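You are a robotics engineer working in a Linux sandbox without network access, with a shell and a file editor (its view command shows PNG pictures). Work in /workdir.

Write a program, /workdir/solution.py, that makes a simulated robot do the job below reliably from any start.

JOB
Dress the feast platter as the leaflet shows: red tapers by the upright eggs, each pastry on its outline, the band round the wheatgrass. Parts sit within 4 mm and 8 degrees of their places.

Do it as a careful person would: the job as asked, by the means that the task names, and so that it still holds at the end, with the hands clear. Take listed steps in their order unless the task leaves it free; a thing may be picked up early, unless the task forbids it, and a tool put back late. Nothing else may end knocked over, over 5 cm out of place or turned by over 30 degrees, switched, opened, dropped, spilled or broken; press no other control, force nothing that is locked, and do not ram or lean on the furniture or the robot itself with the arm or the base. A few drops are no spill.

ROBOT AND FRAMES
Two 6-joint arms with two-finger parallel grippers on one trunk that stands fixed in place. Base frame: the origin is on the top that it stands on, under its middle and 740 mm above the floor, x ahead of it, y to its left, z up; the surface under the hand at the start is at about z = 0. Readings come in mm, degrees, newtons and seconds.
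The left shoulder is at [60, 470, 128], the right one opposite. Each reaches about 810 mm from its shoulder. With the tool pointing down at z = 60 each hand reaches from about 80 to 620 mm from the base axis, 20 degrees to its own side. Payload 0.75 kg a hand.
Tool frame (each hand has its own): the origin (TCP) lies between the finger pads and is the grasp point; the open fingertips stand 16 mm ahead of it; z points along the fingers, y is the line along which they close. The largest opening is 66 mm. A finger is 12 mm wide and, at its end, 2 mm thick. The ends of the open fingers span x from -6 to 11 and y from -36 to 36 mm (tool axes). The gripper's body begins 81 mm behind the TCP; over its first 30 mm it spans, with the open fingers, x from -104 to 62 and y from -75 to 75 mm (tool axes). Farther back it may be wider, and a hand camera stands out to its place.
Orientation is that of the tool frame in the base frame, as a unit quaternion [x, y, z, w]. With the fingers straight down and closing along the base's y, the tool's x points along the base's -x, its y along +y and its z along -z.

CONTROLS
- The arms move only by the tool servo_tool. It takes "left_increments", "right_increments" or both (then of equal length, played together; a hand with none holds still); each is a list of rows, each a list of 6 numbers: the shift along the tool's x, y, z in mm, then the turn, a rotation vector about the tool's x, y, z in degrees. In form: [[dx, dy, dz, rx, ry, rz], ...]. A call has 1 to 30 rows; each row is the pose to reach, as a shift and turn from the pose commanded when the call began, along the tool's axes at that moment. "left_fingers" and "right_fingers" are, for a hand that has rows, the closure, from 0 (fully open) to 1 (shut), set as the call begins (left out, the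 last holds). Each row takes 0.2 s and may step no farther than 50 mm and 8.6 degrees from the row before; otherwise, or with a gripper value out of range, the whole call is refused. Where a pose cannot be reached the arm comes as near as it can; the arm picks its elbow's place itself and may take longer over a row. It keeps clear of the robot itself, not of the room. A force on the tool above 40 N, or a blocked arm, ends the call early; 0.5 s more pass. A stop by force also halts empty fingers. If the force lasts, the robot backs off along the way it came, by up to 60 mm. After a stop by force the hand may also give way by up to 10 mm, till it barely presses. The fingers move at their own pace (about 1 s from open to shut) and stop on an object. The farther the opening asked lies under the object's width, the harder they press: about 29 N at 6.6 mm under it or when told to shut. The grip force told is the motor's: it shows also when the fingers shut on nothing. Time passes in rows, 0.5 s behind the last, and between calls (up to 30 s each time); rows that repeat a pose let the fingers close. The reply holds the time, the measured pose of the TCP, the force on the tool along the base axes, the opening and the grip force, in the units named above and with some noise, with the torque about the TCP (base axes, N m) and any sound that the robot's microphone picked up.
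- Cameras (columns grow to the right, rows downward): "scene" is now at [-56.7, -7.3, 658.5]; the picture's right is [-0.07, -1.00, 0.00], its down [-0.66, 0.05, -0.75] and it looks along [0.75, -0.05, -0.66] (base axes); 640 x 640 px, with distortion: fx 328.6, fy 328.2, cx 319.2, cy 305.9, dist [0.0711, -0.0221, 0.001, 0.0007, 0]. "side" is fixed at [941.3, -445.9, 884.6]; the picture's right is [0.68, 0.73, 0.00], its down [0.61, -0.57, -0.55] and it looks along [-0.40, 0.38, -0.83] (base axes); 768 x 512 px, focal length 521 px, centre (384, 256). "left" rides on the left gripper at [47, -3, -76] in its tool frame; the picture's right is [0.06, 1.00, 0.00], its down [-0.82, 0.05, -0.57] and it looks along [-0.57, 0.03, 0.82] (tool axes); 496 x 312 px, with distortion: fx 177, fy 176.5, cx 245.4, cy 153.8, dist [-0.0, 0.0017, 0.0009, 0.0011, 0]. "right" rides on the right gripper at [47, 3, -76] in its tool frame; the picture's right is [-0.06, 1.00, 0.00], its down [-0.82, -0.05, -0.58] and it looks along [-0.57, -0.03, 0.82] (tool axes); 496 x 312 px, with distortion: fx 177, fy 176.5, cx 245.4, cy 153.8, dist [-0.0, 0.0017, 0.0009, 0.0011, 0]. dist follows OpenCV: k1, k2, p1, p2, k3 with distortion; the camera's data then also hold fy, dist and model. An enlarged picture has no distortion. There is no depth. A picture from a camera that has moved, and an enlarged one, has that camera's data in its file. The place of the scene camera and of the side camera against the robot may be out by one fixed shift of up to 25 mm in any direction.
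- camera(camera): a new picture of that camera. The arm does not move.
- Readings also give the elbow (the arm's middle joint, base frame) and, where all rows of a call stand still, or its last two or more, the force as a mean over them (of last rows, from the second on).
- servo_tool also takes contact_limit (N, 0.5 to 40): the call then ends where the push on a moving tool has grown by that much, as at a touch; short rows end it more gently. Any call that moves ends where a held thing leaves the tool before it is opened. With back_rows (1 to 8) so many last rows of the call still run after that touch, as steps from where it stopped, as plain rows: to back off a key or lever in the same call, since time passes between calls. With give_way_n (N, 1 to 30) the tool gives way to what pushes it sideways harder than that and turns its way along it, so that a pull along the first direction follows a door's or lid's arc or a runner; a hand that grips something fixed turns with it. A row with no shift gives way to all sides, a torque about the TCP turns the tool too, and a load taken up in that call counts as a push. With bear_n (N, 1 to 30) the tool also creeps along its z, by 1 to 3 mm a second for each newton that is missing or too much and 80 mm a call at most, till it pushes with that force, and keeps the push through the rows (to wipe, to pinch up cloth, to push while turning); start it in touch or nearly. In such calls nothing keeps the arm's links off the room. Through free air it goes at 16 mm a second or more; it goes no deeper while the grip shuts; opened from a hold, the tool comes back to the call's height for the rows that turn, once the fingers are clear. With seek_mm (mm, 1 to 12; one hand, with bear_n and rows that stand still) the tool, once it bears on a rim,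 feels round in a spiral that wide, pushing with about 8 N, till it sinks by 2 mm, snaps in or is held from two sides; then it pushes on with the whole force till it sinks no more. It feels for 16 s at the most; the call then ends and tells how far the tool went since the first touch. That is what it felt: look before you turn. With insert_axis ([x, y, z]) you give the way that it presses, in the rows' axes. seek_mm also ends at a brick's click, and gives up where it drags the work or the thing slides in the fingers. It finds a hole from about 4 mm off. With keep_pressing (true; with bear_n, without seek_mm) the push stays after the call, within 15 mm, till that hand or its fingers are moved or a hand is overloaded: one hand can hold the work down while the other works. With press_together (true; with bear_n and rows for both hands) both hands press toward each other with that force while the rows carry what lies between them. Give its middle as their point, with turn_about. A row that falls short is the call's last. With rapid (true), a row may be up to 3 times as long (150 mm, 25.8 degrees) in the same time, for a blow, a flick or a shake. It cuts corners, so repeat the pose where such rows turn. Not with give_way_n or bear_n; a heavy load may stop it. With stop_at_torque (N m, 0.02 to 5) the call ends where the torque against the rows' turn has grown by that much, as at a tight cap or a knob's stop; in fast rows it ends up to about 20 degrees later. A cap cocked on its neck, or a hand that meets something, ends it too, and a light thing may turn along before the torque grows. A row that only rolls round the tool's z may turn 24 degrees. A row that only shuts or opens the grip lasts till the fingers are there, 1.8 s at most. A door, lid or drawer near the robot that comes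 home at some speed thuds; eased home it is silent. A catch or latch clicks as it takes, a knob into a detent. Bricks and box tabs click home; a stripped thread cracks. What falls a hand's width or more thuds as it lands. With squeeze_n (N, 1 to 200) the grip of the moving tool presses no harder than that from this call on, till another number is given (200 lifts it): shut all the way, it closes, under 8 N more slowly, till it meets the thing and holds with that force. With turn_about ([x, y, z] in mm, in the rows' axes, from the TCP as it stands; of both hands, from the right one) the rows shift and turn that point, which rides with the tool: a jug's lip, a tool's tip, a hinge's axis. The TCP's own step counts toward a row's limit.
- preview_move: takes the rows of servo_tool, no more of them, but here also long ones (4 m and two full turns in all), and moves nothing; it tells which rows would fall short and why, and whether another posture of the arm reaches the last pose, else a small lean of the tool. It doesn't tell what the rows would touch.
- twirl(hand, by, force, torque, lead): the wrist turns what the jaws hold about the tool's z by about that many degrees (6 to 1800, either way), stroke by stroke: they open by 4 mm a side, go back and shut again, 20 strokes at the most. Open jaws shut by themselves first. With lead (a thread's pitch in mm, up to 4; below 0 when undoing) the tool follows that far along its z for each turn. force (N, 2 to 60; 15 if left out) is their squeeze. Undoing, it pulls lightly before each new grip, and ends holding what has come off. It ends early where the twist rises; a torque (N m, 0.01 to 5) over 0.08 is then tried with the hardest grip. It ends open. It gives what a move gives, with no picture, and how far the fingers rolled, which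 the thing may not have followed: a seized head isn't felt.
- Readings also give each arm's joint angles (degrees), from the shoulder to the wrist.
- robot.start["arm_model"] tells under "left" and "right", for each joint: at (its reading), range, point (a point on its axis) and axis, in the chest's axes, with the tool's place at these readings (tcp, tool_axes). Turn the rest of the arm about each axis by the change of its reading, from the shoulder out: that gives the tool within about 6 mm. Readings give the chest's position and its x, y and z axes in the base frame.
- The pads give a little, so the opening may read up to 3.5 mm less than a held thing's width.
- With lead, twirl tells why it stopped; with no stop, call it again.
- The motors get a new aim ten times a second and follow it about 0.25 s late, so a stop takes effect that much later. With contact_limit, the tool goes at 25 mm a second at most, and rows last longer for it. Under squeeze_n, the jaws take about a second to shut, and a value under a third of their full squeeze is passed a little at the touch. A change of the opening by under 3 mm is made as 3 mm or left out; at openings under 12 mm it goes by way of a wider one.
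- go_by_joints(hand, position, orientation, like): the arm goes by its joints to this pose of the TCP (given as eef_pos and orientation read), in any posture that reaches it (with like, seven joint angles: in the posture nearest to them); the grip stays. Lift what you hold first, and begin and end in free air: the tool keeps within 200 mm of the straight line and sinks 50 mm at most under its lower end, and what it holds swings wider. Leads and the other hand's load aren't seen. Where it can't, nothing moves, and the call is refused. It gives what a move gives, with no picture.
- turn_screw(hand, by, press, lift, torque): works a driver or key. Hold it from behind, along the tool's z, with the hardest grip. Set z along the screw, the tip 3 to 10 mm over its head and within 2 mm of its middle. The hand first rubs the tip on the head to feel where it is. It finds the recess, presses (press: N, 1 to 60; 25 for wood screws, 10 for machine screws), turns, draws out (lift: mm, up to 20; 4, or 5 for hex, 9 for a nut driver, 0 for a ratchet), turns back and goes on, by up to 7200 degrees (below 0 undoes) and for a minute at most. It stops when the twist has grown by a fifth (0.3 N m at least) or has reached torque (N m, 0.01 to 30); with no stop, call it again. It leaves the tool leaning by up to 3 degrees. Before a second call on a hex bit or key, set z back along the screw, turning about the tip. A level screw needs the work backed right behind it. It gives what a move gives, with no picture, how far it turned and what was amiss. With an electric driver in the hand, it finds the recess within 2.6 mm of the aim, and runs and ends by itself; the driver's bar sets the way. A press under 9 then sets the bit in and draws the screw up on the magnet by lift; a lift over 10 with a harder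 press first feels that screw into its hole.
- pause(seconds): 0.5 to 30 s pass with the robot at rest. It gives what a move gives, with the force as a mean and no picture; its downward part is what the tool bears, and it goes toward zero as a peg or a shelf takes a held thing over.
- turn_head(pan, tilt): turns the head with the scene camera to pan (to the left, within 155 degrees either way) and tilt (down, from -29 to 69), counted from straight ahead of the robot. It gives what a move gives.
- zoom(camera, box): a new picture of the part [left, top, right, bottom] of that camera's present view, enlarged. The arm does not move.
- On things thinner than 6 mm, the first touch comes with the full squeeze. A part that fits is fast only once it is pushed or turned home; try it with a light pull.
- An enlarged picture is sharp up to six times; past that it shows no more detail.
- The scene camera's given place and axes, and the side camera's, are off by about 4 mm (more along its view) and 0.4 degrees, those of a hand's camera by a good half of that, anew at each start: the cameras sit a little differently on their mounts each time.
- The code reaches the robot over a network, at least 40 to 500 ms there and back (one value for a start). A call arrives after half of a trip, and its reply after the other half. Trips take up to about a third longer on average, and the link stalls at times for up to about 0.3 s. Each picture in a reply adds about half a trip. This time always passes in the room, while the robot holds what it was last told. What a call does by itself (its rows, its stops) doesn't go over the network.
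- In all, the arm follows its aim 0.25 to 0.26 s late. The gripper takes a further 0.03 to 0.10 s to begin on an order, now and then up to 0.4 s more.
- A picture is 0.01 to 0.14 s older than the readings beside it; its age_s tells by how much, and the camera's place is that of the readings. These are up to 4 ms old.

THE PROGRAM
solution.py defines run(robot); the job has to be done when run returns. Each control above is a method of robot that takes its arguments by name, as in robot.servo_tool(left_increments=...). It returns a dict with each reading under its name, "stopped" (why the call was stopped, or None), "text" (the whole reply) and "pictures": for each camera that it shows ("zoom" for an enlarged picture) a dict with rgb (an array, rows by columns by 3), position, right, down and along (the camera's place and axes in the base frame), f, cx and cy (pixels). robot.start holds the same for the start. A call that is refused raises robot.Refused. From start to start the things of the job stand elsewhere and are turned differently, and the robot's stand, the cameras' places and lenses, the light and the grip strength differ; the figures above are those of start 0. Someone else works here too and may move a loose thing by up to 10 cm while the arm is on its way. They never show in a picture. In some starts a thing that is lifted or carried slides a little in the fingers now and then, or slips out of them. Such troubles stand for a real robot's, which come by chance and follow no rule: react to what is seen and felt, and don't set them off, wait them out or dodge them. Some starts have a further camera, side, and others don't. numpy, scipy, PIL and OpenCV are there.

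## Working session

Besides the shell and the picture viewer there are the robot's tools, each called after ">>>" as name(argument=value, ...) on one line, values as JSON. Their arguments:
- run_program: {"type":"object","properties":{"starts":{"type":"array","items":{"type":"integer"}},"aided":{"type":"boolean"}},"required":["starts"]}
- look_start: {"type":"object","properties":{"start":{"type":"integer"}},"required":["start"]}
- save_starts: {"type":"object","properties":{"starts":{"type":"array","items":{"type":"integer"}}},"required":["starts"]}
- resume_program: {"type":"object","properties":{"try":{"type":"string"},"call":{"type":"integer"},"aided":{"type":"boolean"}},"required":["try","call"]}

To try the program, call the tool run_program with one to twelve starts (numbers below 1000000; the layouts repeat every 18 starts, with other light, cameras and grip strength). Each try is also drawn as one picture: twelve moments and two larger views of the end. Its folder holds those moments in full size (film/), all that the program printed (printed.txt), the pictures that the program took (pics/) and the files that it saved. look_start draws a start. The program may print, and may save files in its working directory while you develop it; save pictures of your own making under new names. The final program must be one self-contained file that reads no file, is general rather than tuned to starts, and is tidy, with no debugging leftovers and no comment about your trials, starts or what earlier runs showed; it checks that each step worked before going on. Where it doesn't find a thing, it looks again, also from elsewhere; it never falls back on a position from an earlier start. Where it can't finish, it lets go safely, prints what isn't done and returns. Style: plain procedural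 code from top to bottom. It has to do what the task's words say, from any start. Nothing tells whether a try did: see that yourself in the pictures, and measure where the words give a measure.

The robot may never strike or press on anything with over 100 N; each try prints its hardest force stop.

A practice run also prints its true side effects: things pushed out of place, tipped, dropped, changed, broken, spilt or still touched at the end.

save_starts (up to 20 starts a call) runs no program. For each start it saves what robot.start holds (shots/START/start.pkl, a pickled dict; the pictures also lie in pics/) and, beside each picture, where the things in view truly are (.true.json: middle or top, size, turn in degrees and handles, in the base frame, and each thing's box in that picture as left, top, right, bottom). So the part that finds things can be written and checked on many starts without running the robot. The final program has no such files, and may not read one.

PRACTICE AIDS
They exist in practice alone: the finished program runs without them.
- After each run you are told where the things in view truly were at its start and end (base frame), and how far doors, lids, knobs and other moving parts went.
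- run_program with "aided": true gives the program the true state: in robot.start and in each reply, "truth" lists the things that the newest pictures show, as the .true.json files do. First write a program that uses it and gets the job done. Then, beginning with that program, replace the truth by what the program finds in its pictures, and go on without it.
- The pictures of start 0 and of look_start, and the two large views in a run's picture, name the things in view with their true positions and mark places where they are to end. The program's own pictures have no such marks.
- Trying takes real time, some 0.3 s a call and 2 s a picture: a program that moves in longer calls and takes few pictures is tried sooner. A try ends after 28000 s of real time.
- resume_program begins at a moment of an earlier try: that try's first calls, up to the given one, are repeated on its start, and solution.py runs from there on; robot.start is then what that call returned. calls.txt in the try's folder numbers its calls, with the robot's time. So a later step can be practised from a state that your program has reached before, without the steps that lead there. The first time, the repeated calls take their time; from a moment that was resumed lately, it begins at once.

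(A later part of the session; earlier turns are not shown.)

```bash
cd /workdir && wc -l src/*.py && cat src/p1_base.py
```

```text
   293 src/p1_base.py
   194 src/p2_see.py
   173 src/p3a_models.py
   202 src/p3b_fit.py
   372 src/p3c_world.py
   149 src/p4_move.py
    84 src/p5_calib.py
   276 src/p6_plan.py
   377 src/p7_act.py
  2120 total
"""Dress the feast platter: wheatgrass, band, tapers, eggs, pakhlava, shekerbura.

Neither arm reaches the far side of the platter, so both hands turn it by its rim
between placements and turn it back at the end. Units are mm and degrees.
"""
import itertools

import cv2
import numpy as np
from numpy.lib.stride_tricks import sliding_window_view
from scipy.spatial import ConvexHull
from scipy.spatial.transform import Rotation

inv, norm = np.linalg.inv, np.linalg.norm
HANDS = ("left", "right")
OTHER = {"left": "right", "right": "left"}
ARM = {}
LENS = {}
WORLD = {}


class Trouble(Exception):
    """A step did not work."""


# ---------------------------------------------------------------- geometry

def frame(position=(0, 0, 0), rotation=np.eye(3)):
    position, rotation = np.asarray(position, float), np.asarray(rotation, float)
    pose = np.zeros(np.broadcast_shapes(position.shape[:-1], rotation.shape[:-2]) + (4, 4))
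    pose[..., :3, :3], pose[..., :3, 3], pose[..., 3, 3] = rotation, position, 1
    return pose


def turn(axis, angle):
    angle = np.radians(angle)
    k = "xyz".index(axis)
    i, j = (k + 1) % 3, (k + 2) % 3
    pose = np.zeros(np.shape(angle) + (4, 4))
    pose[..., k, k] = pose[..., 3, 3] = 1
    pose[..., i, i] = pose[..., j, j] = np.cos(angle)
    pose[..., j, i], pose[..., i, j] = np.sin(angle), -np.sin(angle)
    return pose


def shift(x=0.0, y=0.0, z=0.0):
    return frame(np.stack(np.broadcast_arrays(x, y, z), -1))


def to_row(pose):
    return np.r_[pose[:3, 3], Rotation.from_matrix(pose[:3, :3]).as_rotvec(degrees=True)]


def from_row(row):
    return frame(row[:3], Rotation.from_rotvec(row[3:], degrees=True).as_matrix())


def apply(pose, points):
    return np.asarray(points, float) @ pose[:3, :3].T + pose[:3, 3]


def unit(vectors):
    return vectors / np.maximum(norm(vectors, axis=-1, keepdims=True), 1e-9)


def wrap(angle, period=360):
    return (angle + period / 2) % period - period / 2


def heading(vector):
    return np.degrees(np.arctan2(vector[..., 1], vector[..., 0]))


def angle_between(a, b):
    return np.degrees(np.arccos(np.clip(np.sum(unit(np.asarray(a)) * unit(np.asarray(b)), -1), -1, 1)))


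def circle(radius, height, count):
    angles = np.arange(count) * 2 * np.pi / count
    return np.c_[radius * np.cos(angles), radius * np.sin(angles), np.full(count, float(height))]


def jacobian(function, count, step=1e-3):
    value = function(np.zeros(count))
    return value, np.array([(function(step * e) - value) / step for e in np.eye(count)]).T


def pointing_down(position, yaw=0.0, lean=0.0, azimuth=0.0):
    """Tool pose whose fingers point down, tipped by lean towards the azimuth."""
    return (frame(position) @ turn("z", azimuth) @ turn("y", -np.asarray(lean))
            @ turn("z", np.subtract(yaw, azimuth)) @ turn("y", 180))


# ---------------------------------------------------------------- the arms' kinematics

SIDE = {"left": -1.0, "right": 1.0}
SHOULDER = {"left": np.array([60.0, 470, 128]), "right": np.array([60.0, -470, 128])}
UPPER_ARM, FOREARM, HAND_LENGTH = np.hypot(60, 300), 300.0, 199.7
ELBOW_SET = np.degrees(np.arctan2(60, 300))
JOINT_LOW = np.array([-120, -60, 26, -125, 12, -168])
JOINT_HIGH = np.array([120, 67, 150, 125, 122, 168])


def links(hand, q):
    """Frames of the six joints and of the tool, as the robot reckons them."""
    side, q = SIDE[hand], np.asarray(q)
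    steps = (frame(SHOULDER[hand]) @ turn("z", side * q[..., 0]), turn("y", q[..., 1]),
             shift(60, 0, 300) @ turn("y", q[..., 2]), turn("z", side * q[..., 3]),
             shift(z=FOREARM) @ turn("y", q[..., 4]), turn("z", side * q[..., 5]), shift(z=HAND_LENGTH))
    return list(itertools.accumulate(steps, np.matmul))


def link_angles(hand, pose):
    """The inverse of links; out of reach the elbow comes out straight."""
    side = SIDE[hand]
    wrist = pose[..., :3, 3] - HAND_LENGTH * pose[..., :3, 2] - SHOULDER[hand]
    azimuth, span = heading(wrist), np.minimum(norm(wrist, axis=-1), UPPER_ARM + FOREARM - 1e-6)
    bend = np.degrees(np.arccos((span ** 2 - UPPER_ARM ** 2 - FOREARM ** 2) / (2 * UPPER_ARM * FOREARM)))
    inner = np.degrees(np.arccos((span ** 2 + UPPER_ARM ** 2 - FOREARM ** 2) / (2 * UPPER_ARM * span)))
    upper = angle_between(wrist, [0, 0, 1]) - inner
    rest = turn("y", -upper - bend) @ turn("z", -azimuth) @ pose
    return np.stack([side * azimuth, upper - ELBOW_SET, bend + ELBOW_SET, side * heading(rest[..., :, 2]),
                     np.degrees(np.arccos(np.clip(rest[..., 2, 2], -1, 1))),
                     side * np.degrees(np.arctan2(rest[..., 2, 1], -rest[..., 2, 0]))], -1)


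def tool_at(hand, q):
    """Where the tool truly is at these joint readings."""
    return ARM[hand]["base"] @ links(hand, q + ARM[hand]["offsets"])[-1]


def joints_for(hand, pose):
    return link_angles(hand, inv(ARM[hand]["base"]) @ pose) - ARM[hand]["offsets"]


def joint_margin(hand, q):
    """How many degrees the posture is inside the range that is worked in."""
    straight = q[..., 2] + ARM[hand]["offsets"][2] - JOINT_LOW[2] + 3
    return np.minimum(np.minimum(q - JOINT_LOW, JOINT_HIGH - q).min(-1), straight)


def allowed(q):
    """The nearest posture that keeps off the joints' stops."""
    return np.clip(q, JOINT_LOW - [20, 20, 12, 20, 7, 4], JOINT_HIGH + [20, 2, 20, 20, 2.5, 4])


def tool(hand):
    return tool_at(hand, ARM[hand]["q"])


# ---------------------------------------------------------------- moving soft joints

FRICTION = np.array([0.15, 0.78, 0.43, 0.2, 0.17, 0.14])
SAG = np.array([0, 1.15, 0.3, 0.55, 0.22, 0])


def reading_pose(reply, hand):
    return frame(reply[hand + "_eef_pos"], Rotation.from_quat(reply[hand + "_orientation"]).as_matrix())


def note(reply):
    for hand in HANDS:
        ARM[hand].update(q=link_angles(hand, reading_pose(reply, hand)), gap=reply[hand + "_finger_gap"],
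                         angles=np.delete(reply[hand + "_joint angles"], 2))
    return reply


def lag_terms(hand, q, way):
    """Per joint: a constant, its share of the weight and its direction of travel."""
    parts = links(hand, q)
    weights = {1: ((20, 0, 206), 0.8), 2: ((0, 0, 170), 0.8), 5: ((-15, 0, 55), 0.85)}
    load = np.zeros(6)
    for joint, axis in ((1, parts[1][:3, 1]), (2, parts[2][:3, 1]), (3, SIDE[hand] * parts[3][:3, 2]),
                        (4, parts[4][:3, 1])):
        for link, (centre, mass) in weights.items():
            if link >= joint:
                lever = apply(parts[link], centre) - parts[joint][:3, 3]
                load[joint] += np.cross(lever, [0, 0, -mass]) @ axis
    return np.c_[np.ones(6), load / [1, 850, 400, 50, 50, 1], way]


def learn_lag(hand, aim, way):
    """Update the model of how far each joint comes to rest from its command."""
    arm = ARM[hand]
    terms = lag_terms(hand, arm["q"], way)
    for j in np.nonzero(way)[0]:
        surprise = aim[j] - arm["q"][j] - terms[j] @ arm["lag"][j]
        spread = arm["lag_spread"][j] + np.diag([0.015, 0.005, 0.005]) ** 2
        gain = spread @ terms[j] / (terms[j] @ spread @ terms[j] + (0.1 + 0.3 * FRICTION[j]) ** 2)
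        arm["lag"][j] += gain * np.clip(surprise, -1, 1)
        arm["lag_spread"][j] = spread - np.outer(gain, terms[j] @ spread)


def anchor(robot, hand):
    """Tell the arm a pose outright, so that later increments count from a known command."""
    arm = ARM[hand]
    arm["sent"] = links(hand, arm["q"] + np.sum(lag_terms(hand, arm["q"], np.zeros(6)) * arm["lag"], 1))[-1]
    note(robot.go_by_joints(hand=hand, position=arm["sent"][:3, 3].tolist(),
                            orientation=Rotation.from_matrix(arm["sent"][:3, :3]).as_quat().tolist(),
                            like=np.insert(arm["angles"], 2, 0).tolist()))


def commands(hand, path):
    """Poses to command so that the joints follow the path in spite of sag and friction."""
    arm = ARM[hand]
    rest, way, poses = arm["q"].copy(), np.zeros(6), []
    for q in path:
        moving = np.abs(q - rest) > 0.04
        way, rest = np.where(moving, np.sign(q - rest), way), np.where(moving, q, rest)
        aim = q + np.sum(lag_terms(hand, q, way) * arm["lag"], 1)
        poses.append(links(hand, allowed(aim))[-1])
    travelled = np.abs(path[-1] - [arm["q"], *path][max(0, len(path) - 4)]) > 0.5
    return poses, aim, way * travelled


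def play(robot, poses, **options):
    """Command a list of poses for each hand, together; returns why it stopped, if it did."""
    rows = {hand: [ARM[hand]["sent"]] for hand in poses}
    for k in range(max(map(len, poses.values())) + 1):
        steps = {hand: to_row(inv(rows[hand][-1]) @ poses[hand][min(k, len(poses[hand]) - 1)]) for hand in poses}
        pieces = 1 + int(max(max(norm(step[:3]) / 48, norm(step[3:]) / 8.4) for step in steps.values()))
        for hand in poses:
            rows[hand] += [rows[hand][-1] @ from_row(steps[hand] * (n + 1) / pieces) for n in range(pieces)]
    for first in range(1, len(rows[hand]), 30):
        batch = {hand: rows[hand][first:first + 30] for hand in poses}
        reply = note(robot.servo_tool(**options, **{
            hand + "_increments": [to_row(inv(ARM[hand]["sent"]) @ pose).tolist() for pose in batch[hand]]
            for hand in poses}))
        for hand in poses:
            ARM[hand]["sent"] = reading_pose(reply, hand) if reply["stopped"] else batch[hand][-1]
        if reply["stopped"]:
            return reply["stopped"]
        for hand in poses:
            if np.abs(link_angles(hand, ARM[hand]["sent"]) - ARM[hand]["q"])[:3].max() > 7:
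                anchor(robot, hand)
                return "the arm fell short"
    return None


def drive(robot, paths, free=True, **options):
    """Follow a list of joint postures with each hand; returns why it stopped, if it did."""
    plans = {hand: commands(hand, path) for hand, path in paths.items()}
    stopped = play(robot, {hand: plans[hand][0] for hand in paths}, **options)
    if free and not stopped:
        for hand in paths:
            learn_lag(hand, *plans[hand][1:])
    return stopped


def line(hand, start, end, pace, spin=5.0):
    """Joint postures along a straight move, at most pace mm and spin degrees a row."""
    step = to_row(inv(start) @ end)
    count = 1 + int(max(norm(step[:3]) / pace, norm(step[3:]) / spin))
    return [allowed(joints_for(hand, start @ from_row(step * (k + 1) / count))) for k in range(count)]


def settle(robot, hand, pose, point=(0, 0, 0), sideways=0.8, upright=1.3, tries=5):
    """Trim the tool till a point on it is where the pose puts it; returns the error that is left.

    Small errors are taken up by elbow and wrist, which stick less than the shoulder.
    """
    arm = ARM[hand]
    for attempt in range(tries + 1):
        def misfit(change):
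            now = tool_at(hand, arm["q"] + change)
            return np.r_[apply(now, point) - apply(pose, point), to_row(inv(pose) @ now)[3:] * [0.3, 0.3, 1]]
        error, slope = jacobian(misfit, 6)
        blocked = attempt > 2 and norm(error[:3]) > 9
        if attempt == tries or blocked or (norm(error[:2]) < sideways and abs(error[2]) < upright and norm(error[3:]) < 1):
            return error[:3]
        used = np.arange(6) >= (0 if norm(error[:3]) > 5 or norm(error[3:5]) > 0.6 else 2)
        change = np.zeros(6)
        change[used] = -np.linalg.lstsq(slope[:, used], error, rcond=None)[0]
        way = np.sign(change) * (np.abs(change) > 0.05)
        middle = np.sum(lag_terms(hand, arm["q"], np.zeros(6)) * arm["lag"], 1)
        pull = link_angles(hand, arm["sent"]) - arm["q"] - middle
        friction = np.maximum(arm["lag"][:, 2], FRICTION)
        pull = np.where(way == 0, 0.5 * pull, way * np.clip(way * pull, 0.5 * friction, 1.6 * friction))
        stopped = play(robot, {hand: [links(hand, allowed(arm["q"] + middle + pull + 0.8 * change))[-1]]})
        if stopped:
            raise Trouble(f"the {hand} hand was stopped: {stopped}")


def closure(gap):
    return float(np.clip(1 - gap / 66, 0, 1))


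def fingers(robot, gaps, squeeze=None, rows=5):
    """Set the opening of one or both hands while the arms stand still."""
    options = {} if squeeze is None else {"squeeze_n": squeeze}
    for hand, gap in gaps.items():
        options.update({hand + "_increments": [[0.0] * 6] * rows, hand + "_fingers": closure(gap)})
    return note(robot.servo_tool(**options))["stopped"]
```

```bash
cd /workdir && cat src/p7_act.py
```

```text
# ---------------------------------------------------------------- taking and putting down

def holding(hand):
    return ARM[hand]["gap"] > 0.45 * KINDS[ARM[hand]["held"]["kind"]]["width"]


def glide(robot, goals, pace=10):
    """Move one or both hands in a straight line."""
    stopped = drive(robot, {hand: line(hand, tool(hand), goal, pace) for hand, goal in goals.items()})
    if stopped:
        raise Trouble(f"a move was stopped: {stopped}")


def planned(hand, thing, slots):
    """The next move with the thing: towards one of the slots or, with none given, to a free spot."""
    goals = [WORLD["platter"] @ slot for slot in slots] or free_spots(hand, thing["kind"], obstacles(thing))
    lying = thing["kind"] in PASTRIES and ARM[hand]["held"] is None
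    move = (plan_nudge(hand, thing) if lying else None) or plan_move(hand, thing, goals)
    if move is None:
        raise Trouble(f"no way was found to move the {thing['kind']}")
    return move


def check_held(robot, hand, measure=True):
    """Whether the thing is held as it was; trouble where it is gone."""
    if not holding(hand):
        raise Trouble(f"the {ARM[hand]['held']['kind']} is not in the hand")
    return not has_slid(robot, hand, measure)


def descend(robot, hand, pose, rise):
    """Bring the empty hand down to the pose from that far above it."""
    for height, tolerance in ((max(22, rise - 55), 1.5), (0, 1.0)):
        glide(robot, {hand: shift(z=height) @ pose})
        if norm(settle(robot, hand, shift(z=height) @ pose, PAD, tolerance, 1.3 * tolerance)) > 4.5:
            raise Trouble(f"the {hand} hand did not get to its place")


def nudge(robot, hand, thing, tools):
    """Push the thing with the shut fingers; where it ends up is left for the next look."""
    fingers(robot, {hand: 0}, 9, rows=8)
    descend(robot, hand, tools[0], 35)
    forget(thing)
    stopped = drive(robot, {hand: list(joints_for(hand, tools))}, free=False)
    glide(robot, {hand: within_reach(hand, shift(z=35) @ tool(hand) @ shift(z=-12))})
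    if stopped:
        raise Trouble(f"nudging the {thing['kind']} was stopped: {stopped}")


def take(robot, hand, thing, move):
    """Grip the thing from above it and lift it."""
    kind, way = thing["kind"], HANDLING[thing["kind"]]
    descend(robot, hand, move["take"], way["rise"])
    fingers(robot, {hand: 0}, way["squeeze"], rows=8)
    off_centre = apply(inv(tool(hand)) @ move["take"], PAD)[1]
    thing["in_hand"], ARM[hand]["held"] = shift(y=-off_centre) @ inv(tool(hand)) @ thing["pose"], thing
    if not holding(hand):
        raise Trouble(f"the fingers missed the {kind}")
    glide(robot, {hand: shift(z=way["rise"]) @ move["take"]}, 8)
    check_held(robot, hand)


def lower(robot, hand, goal, height, expected):
    """Bring the held thing to a height over the goal; returns whether it got there unmoved in the fingers."""
    thing = ARM[hand]["held"]
    sideways, tries = (1.3, 6) if height > 5 else (2.0, 3)
    target = shift(z=height) @ twin(thing["kind"], goal, thing["pose"]) @ inv(thing["in_hand"])
    change = to_row(inv(shift(z=height) @ expected) @ target)
    if norm(change[:3]) > 9 or norm(change[3:]) > 9 or joint_margin(hand, joints_for(hand, target)) < -4:
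        return False
    glide(robot, {hand: target}, 7)
    off = settle(robot, hand, target, thing["in_hand"][:3, 3], 0.6 * sideways, 1.6, tries)
    return check_held(robot, hand, False) and norm(off[:2]) < sideways and -3 < off[2] < (4.5 if height < 5 else 3)


def put(robot, hand, slots):
    """Put the held thing in one of the slots, or on a free spot from where it can be taken better."""
    thing = ARM[hand]["held"]
    way = HANDLING[thing["kind"]]
    for _ in range(4):
        move, before = planned(hand, thing, slots), WORLD["platter"]
        travel(robot, hand, shift(z=way["rise"]) @ move["put"])
        find_platter(robot)
        goal = WORLD["platter"] @ inv(before) @ move["goal"] if on_platter(move["goal"]) else move["goal"]
        check_held(robot, hand)
        if all(lower(robot, hand, goal, height, move["put"]) for height in way["stops"]):
            break
    else:
        raise Trouble(f"the {thing['kind']} could not be lined up")
    fingers(robot, {hand: max(move["release"], ARM[hand]["gap"] + 6)})
    thing["pose"], ARM[hand]["held"] = resting(thing["kind"], thing["pose"]), None
    glide(robot, {hand: within_reach(hand, shift(z=way["rise"]) @ tool(hand))})


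# ---------------------------------------------------------------- turning the platter

RIM_OPENING, RIM_BACK = 16, shift(z=-28)
RIM_WAYS = list(itertools.product(range(0, 360, 8), (28, 14, 0), (-90, 90)))
RIM_GRIPS = np.array([turn("z", angle) @ shift(165.3, 0, 8) @ turn("y", lean) @ grip((0, 0, 0), yaw)
                      for angle, lean, yaw in RIM_WAYS])


def rim_holds(hand, poses):
    """Where this hand can pinch the rim and follow it through the platter's poses: cost, bearing and grip."""
    things = [thing for thing in scenery() if thing["kind"] != "platter"]
    scenes = [np.vstack([placed_balls(thing["kind"], pose @ inv(poses[0]) @ thing["pose"] if on_platter(thing["pose"])
                                      else thing["pose"]) for thing in things]) for pose in poses]
    q = joints_for(hand, poses[:, None] @ RIM_GRIPS)
    margin = np.minimum(joint_margin(hand, q), joint_margin(hand, joints_for(hand, poses[:, None] @ RIM_GRIPS @ RIM_BACK)))
    holds = []
    for k in np.nonzero((margin.min(0) > 1) & (np.abs(np.diff(q, axis=0)).max((0, 2)) < 40))[0]:
        room, height = np.min([hand_room(pose @ RIM_GRIPS[k], RIM_OPENING, balls) for pose, balls in zip(poses, scenes)], 0)
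        if room > 4 and height > 2 and min(arm_room(hand, *step) for step in zip(q[:, k], scenes)) > 8:
            cost = ramp(room, 12, 4) + ramp(margin[:, k].min(), 10, 0) + (28 - RIM_WAYS[k][1]) / 40
            holds.append((cost, RIM_WAYS[k][0], RIM_GRIPS[k]))
    return holds


def turned(angle, shares):
    """The platter's poses as it is turned and, where the way is free, eased back towards its own spot."""
    way = WORLD["home"][:3, 3] - WORLD["platter"][:3, 3]
    way *= min(1, 30 / max(norm(way), 1))
    for thing in WORLD["things"]:
        balls = placed_balls(thing["kind"], thing["pose"])
        if not on_platter(thing["pose"]) and np.min(
                norm((balls[:, :3] - WORLD["platter"][:3, 3] - way)[:, :2], axis=1) - balls[:, 3]) < 172:
            way *= 0
    return frame(np.outer(shares, way)) @ WORLD["platter"] @ turn("z", angle * shares)


def plan_stroke(angle):
    """The first of as few equal strokes as will turn the platter by the angle, and each hand's grip for it."""
    for count in range(1 + int(abs(angle) // 95), 12):
        poses = turned(angle / count, np.linspace(0, 1, 9))
        pairs = [(left[0] + right[0] + ramp((right[1] - left[1]) % 360, 140, 95), left[2], right[2])
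                 for left, right in itertools.product(*[rim_holds(hand, poses) for hand in HANDS])
                 if 95 < (right[1] - left[1]) % 360 < 220]
        if pairs:
            return angle / count, dict(zip(HANDS, min(pairs, key=lambda pair: pair[0])[1:]))
    raise Trouble("the platter's rim cannot be held")


def stroke(robot, angle, grips):
    """Pinch the rim with both hands, turn the platter about its middle and let go."""
    before = WORLD["platter"]
    for hand in HANDS if angle > 0 else HANDS[::-1]:
        travel(robot, hand, before @ grips[hand] @ RIM_BACK, RIM_OPENING)
    find_platter(robot)
    start = WORLD["platter"]
    if norm(to_row(inv(before) @ start)) > 4:
        return 0.0
    glide(robot, {hand: start @ grips[hand] for hand in HANDS}, 7)
    if max(norm(settle(robot, hand, start @ grips[hand], PAD, 1.2, 1.5)) for hand in HANDS) > 5:
        raise Trouble("a hand did not get to the platter's rim")
    fingers(robot, dict.fromkeys(HANDS, 0), 15)
    if not all(3 < ARM[hand]["gap"] < 11 for hand in HANDS):
        raise Trouble("a hand missed the platter's rim")
    shares = np.linspace(0, 1, 5 + int(abs(angle) / 3))[1:]
    poses = turned(angle, shares - 0.12 * np.sin(2 * np.pi * shares))
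    stopped = drive(robot, {hand: list(joints_for(hand, poses @ grips[hand])) for hand in HANDS}, free=False)
    now, then = (np.array([apply(hold(hand), PAD) for hand in HANDS]) for hold in (tool, grips.get))
    pose = turn("z", heading(now[1] - now[0]) - heading(then[1] - then[0]))
    move_platter(shift(*(now.mean(0) - apply(pose, then.mean(0)))[:2], FLOOR) @ pose)
    fingers(robot, dict.fromkeys(HANDS, RIM_OPENING))
    glide(robot, {hand: tool(hand) @ RIM_BACK for hand in HANDS})
    find_platter(robot)
    gained = wrap(heading(WORLD["platter"][:3, 0]) - heading(start[:3, 0]))
    if stopped and gained / angle < 0.3:
        raise Trouble(f"turning the platter was stopped: {stopped}")
    return gained


def turn_platter(robot, angle):
    for _ in range(7):
        if abs(angle) < 6:
            return
        angle -= stroke(robot, *plan_stroke(angle))
    raise Trouble("the platter did not turn")


# ---------------------------------------------------------------- the job

EASY = 2.6


def slot_costs(hand, slots, angle):
    """How awkward each slot would be with the platter turned by the angle."""
    now = WORLD["platter"]
    move_platter(now @ turn("z", angle))
    balls = obstacles(*[thing for thing in WORLD["things"] if on_platter(thing["pose"]) and not in_place(thing)])
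    costs = np.array([ease(hand, kind, WORLD["platter"] @ slot, balls) for kind, slot in slots])
    move_platter(now)
    return costs


def best_turn(hand, slots):
    """The turn that brings the most slots within easy reach for the fewest strokes."""
    def merit(angle):
        costs = slot_costs(hand, slots, angle)
        handy = costs[costs < EASY]
        return np.sum(EASY + 2 - handy) / (1 + abs(angle) / 120) - min(costs.min(), 99) / 100
    return max((angle for angle in range(-170, 181, 10) if abs(angle) > 15), key=merit)


def clear_platter(robot, thing):
    """Take a thing that lies astray on the platter to its place or off the platter, turning it within reach."""
    kind, hand = thing["kind"], KINDS[thing["kind"]]["hand"]
    lying = [(kind, inv(WORLD["platter"]) @ thing["pose"])]
    if not bring_round(robot, hand, lying, 3):
        slots = open_slots([kind] if kind in next_step() else [])
        transfer(robot, hand, thing, [slot for (_, slot), cost in zip(slots, slot_costs(hand, slots, 0)) if cost < EASY])


def bring_round(robot, hand, slots, allowance=0):
    """Turn the platter if none of the slots is handy and one can be made so; returns whether it was turned."""
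    now = slot_costs(hand, slots, 0).min()
    angle = best_turn(hand, slots) if now > EASY + allowance else 0
    if angle and slot_costs(hand, slots, angle).min() < now - 0.5:
        turn_platter(robot, angle)
        return True
    return False


def transfer(robot, hand, thing, slots):
    """Look at the thing from close by and, unless it proves to be in place, make the next move with it."""
    above = shift(z=HANDLING[thing["kind"]]["rise"])
    move = planned(hand, thing, slots)
    travel(robot, hand, above @ move["take"], move["opening"])
    inspect(robot, hand, thing)
    if in_place(thing):
        return
    move, thing["seated"] = planned(hand, thing, slots), False
    travel(robot, hand, above @ move["take"], move["opening"])
    if "push" in move:
        nudge(robot, hand, thing, move["push"])
    else:
        take(robot, hand, thing, move)
        put(robot, hand, slots)


def choices_of(kinds):
    """The things that could fill an open slot, each with either hand, easiest first."""
    things = [thing for thing in WORLD["things"] if thing["kind"] in kinds and not in_place(thing)]
    choices = [(min(ease(hand, thing["kind"], thing["pose"], obstacles(thing)), 12) + 2 * thing.get("tries", 0)
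                + 20 * (hand != KINDS[kinds[0]]["hand"]) + 30 * (thing["pose"][1, 3] * SIDE[hand] > 120), hand, thing)
               for thing in things if open_slots([thing["kind"]]) for hand in HANDS]
    return [choice[1:] for choice in sorted(choices, key=lambda choice: choice[0])]


def advance(robot, kinds):
    """Put one more thing of these kinds in its place, or turn the platter so that one can be."""
    astray = [thing for thing in WORLD["things"] if on_platter(thing["pose"]) and not in_place(thing)]
    if astray and WORLD["doubt"] < 4:
        clear_platter(robot, astray[0])
        return
    wanted = open_slots(kinds)[0][0]
    if not choices_of(kinds) and WORLD["doubt"] > 1.5:
        WORLD["mirages"] = [mirage for mirage in WORLD["mirages"] if mirage[0] != wanted]
        look_around(robot, wanted)
    choices = choices_of(kinds)
    if not choices:
        raise Trouble(f"the {wanted} was not found")
    hand = choices[0][0]
    slots = open_slots({thing["kind"] for its_hand, thing in choices if its_hand == hand})
    if not bring_round(robot, hand, slots):
        costs = slot_costs(hand, slots, 0)
        kind = slots[np.argmin(costs)][0]
        thing = next(thing for its_hand, thing in choices if its_hand == hand and thing["kind"] == kind)
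        handy = [slot for (its, slot), cost in zip(slots, costs) if its == kind and cost <= max(EASY, costs.min())]
        thing["tries"] = thing.get("tries", 0) + 1
        transfer(robot, hand, thing, handy)
        thing["tries"] -= 1.5


def park(robot):
    for hand in HANDS:
        if norm(tool(hand)[:3, 3] - PARK[hand][:3, 3]) > 40:
            travel(robot, hand, PARK[hand])


def attempt(robot, action, *arguments):
    """Do something that may fail; returns whether it worked."""
    try:
        action(robot, *arguments)
        return True
    except (Trouble, robot.Refused) as trouble:
        print(f"Trouble: {trouble}")
        return False


def drop_low(robot, hand):
    """Let the held thing go from as low as it can be brought just here."""
    thing = ARM[hand]["held"]
    load, balls, pose = placed_balls(thing["kind"], thing["in_hand"]), obstacles(), tool(hand)
    while room_at(hand, joints_for(hand, shift(z=-2) @ pose), ARM[hand]["gap"], balls, load) > 1 and pose[2, 3] > 0:
        pose = shift(z=-2) @ pose
    glide(robot, {hand: pose})


def withdraw(robot, hand):
    """Open the hand and take it away, straight up where no clear way is found."""
    if norm(tool(hand)[:3, 3] - PARK[hand][:3, 3]) > 40:
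        fingers(robot, {hand: min(66, ARM[hand]["gap"] + 10)})
        if not travel(robot, hand, PARK[hand], must=False):
            glide(robot, {hand: lifted(hand, tool(hand), 230)})
            travel(robot, hand, PARK[hand])
    anchor(robot, hand)


def let_go(robot):
    """After trouble: set down what is held, open the hands and take them away."""
    for hand in HANDS:
        if ARM[hand]["held"] is not None:
            fingers(robot, {hand: 0})
            if holding(hand):
                attempt(robot, put, hand, [])
        if ARM[hand]["held"] is not None:
            if holding(hand):
                attempt(robot, drop_low, hand)
            forget(ARM[hand]["held"])
            ARM[hand]["held"] = None
        attempt(robot, withdraw, hand)


def prepare(robot):
    park(robot)
    for hand in HANDS:
        anchor(robot, hand)
    if "home" not in WORLD:
        level_world(robot)
        WORLD["home"] = WORLD["platter"]
    find_furniture(robot)
    for hand in HANDS:
        survey(robot, True)
        calibrate(robot, hand)


def off_home():
    return wrap(heading(WORLD["home"][:3, 0]) - heading(WORLD["platter"][:3, 0]))


def work(robot):
    """Look how things stand and do what comes next."""
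    park(robot)
    survey(robot, WORLD["doubt"] >= 1)
    WORLD["step"] = next_step()
    if WORLD["step"]:
        advance(robot, WORLD["step"])
    elif abs(off_home()) > 6:
        turn_platter(robot, off_home())
    else:
        WORLD["finished"] = True


def run(robot):
    take_stock(robot)
    if not any(attempt(robot, prepare) for _ in range(3)):
        let_go(robot)
        print("Not done: nothing was put on the platter.")
        return
    fewest = len(open_slots(LOOSE))
    for _ in range(90):
        worked = attempt(robot, work)
        if not worked:
            let_go(robot)
        WORLD["doubt"] = 0 if len(open_slots(LOOSE)) < fewest else WORLD["doubt"] + (0.3 if worked else 1)
        fewest = min(fewest, len(open_slots(LOOSE)))
        if WORLD["finished"] or (WORLD["doubt"] > PATIENCE and not WORLD["step"]):
            break
        if WORLD["doubt"] > PATIENCE:
            WORLD.update(abandoned=WORLD["abandoned"] + [WORLD["step"]], doubt=0)
    attempt(robot, park)
    undone = [f"one {kind} is not in its place" for kind, _ in open_slots(LOOSE)]
    undone += ["the platter is not turned back"] * int(abs(off_home()) > 10)
    print("Not done: " + "; ".join(undone) + "." if undone else "The platter is dressed.")
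```

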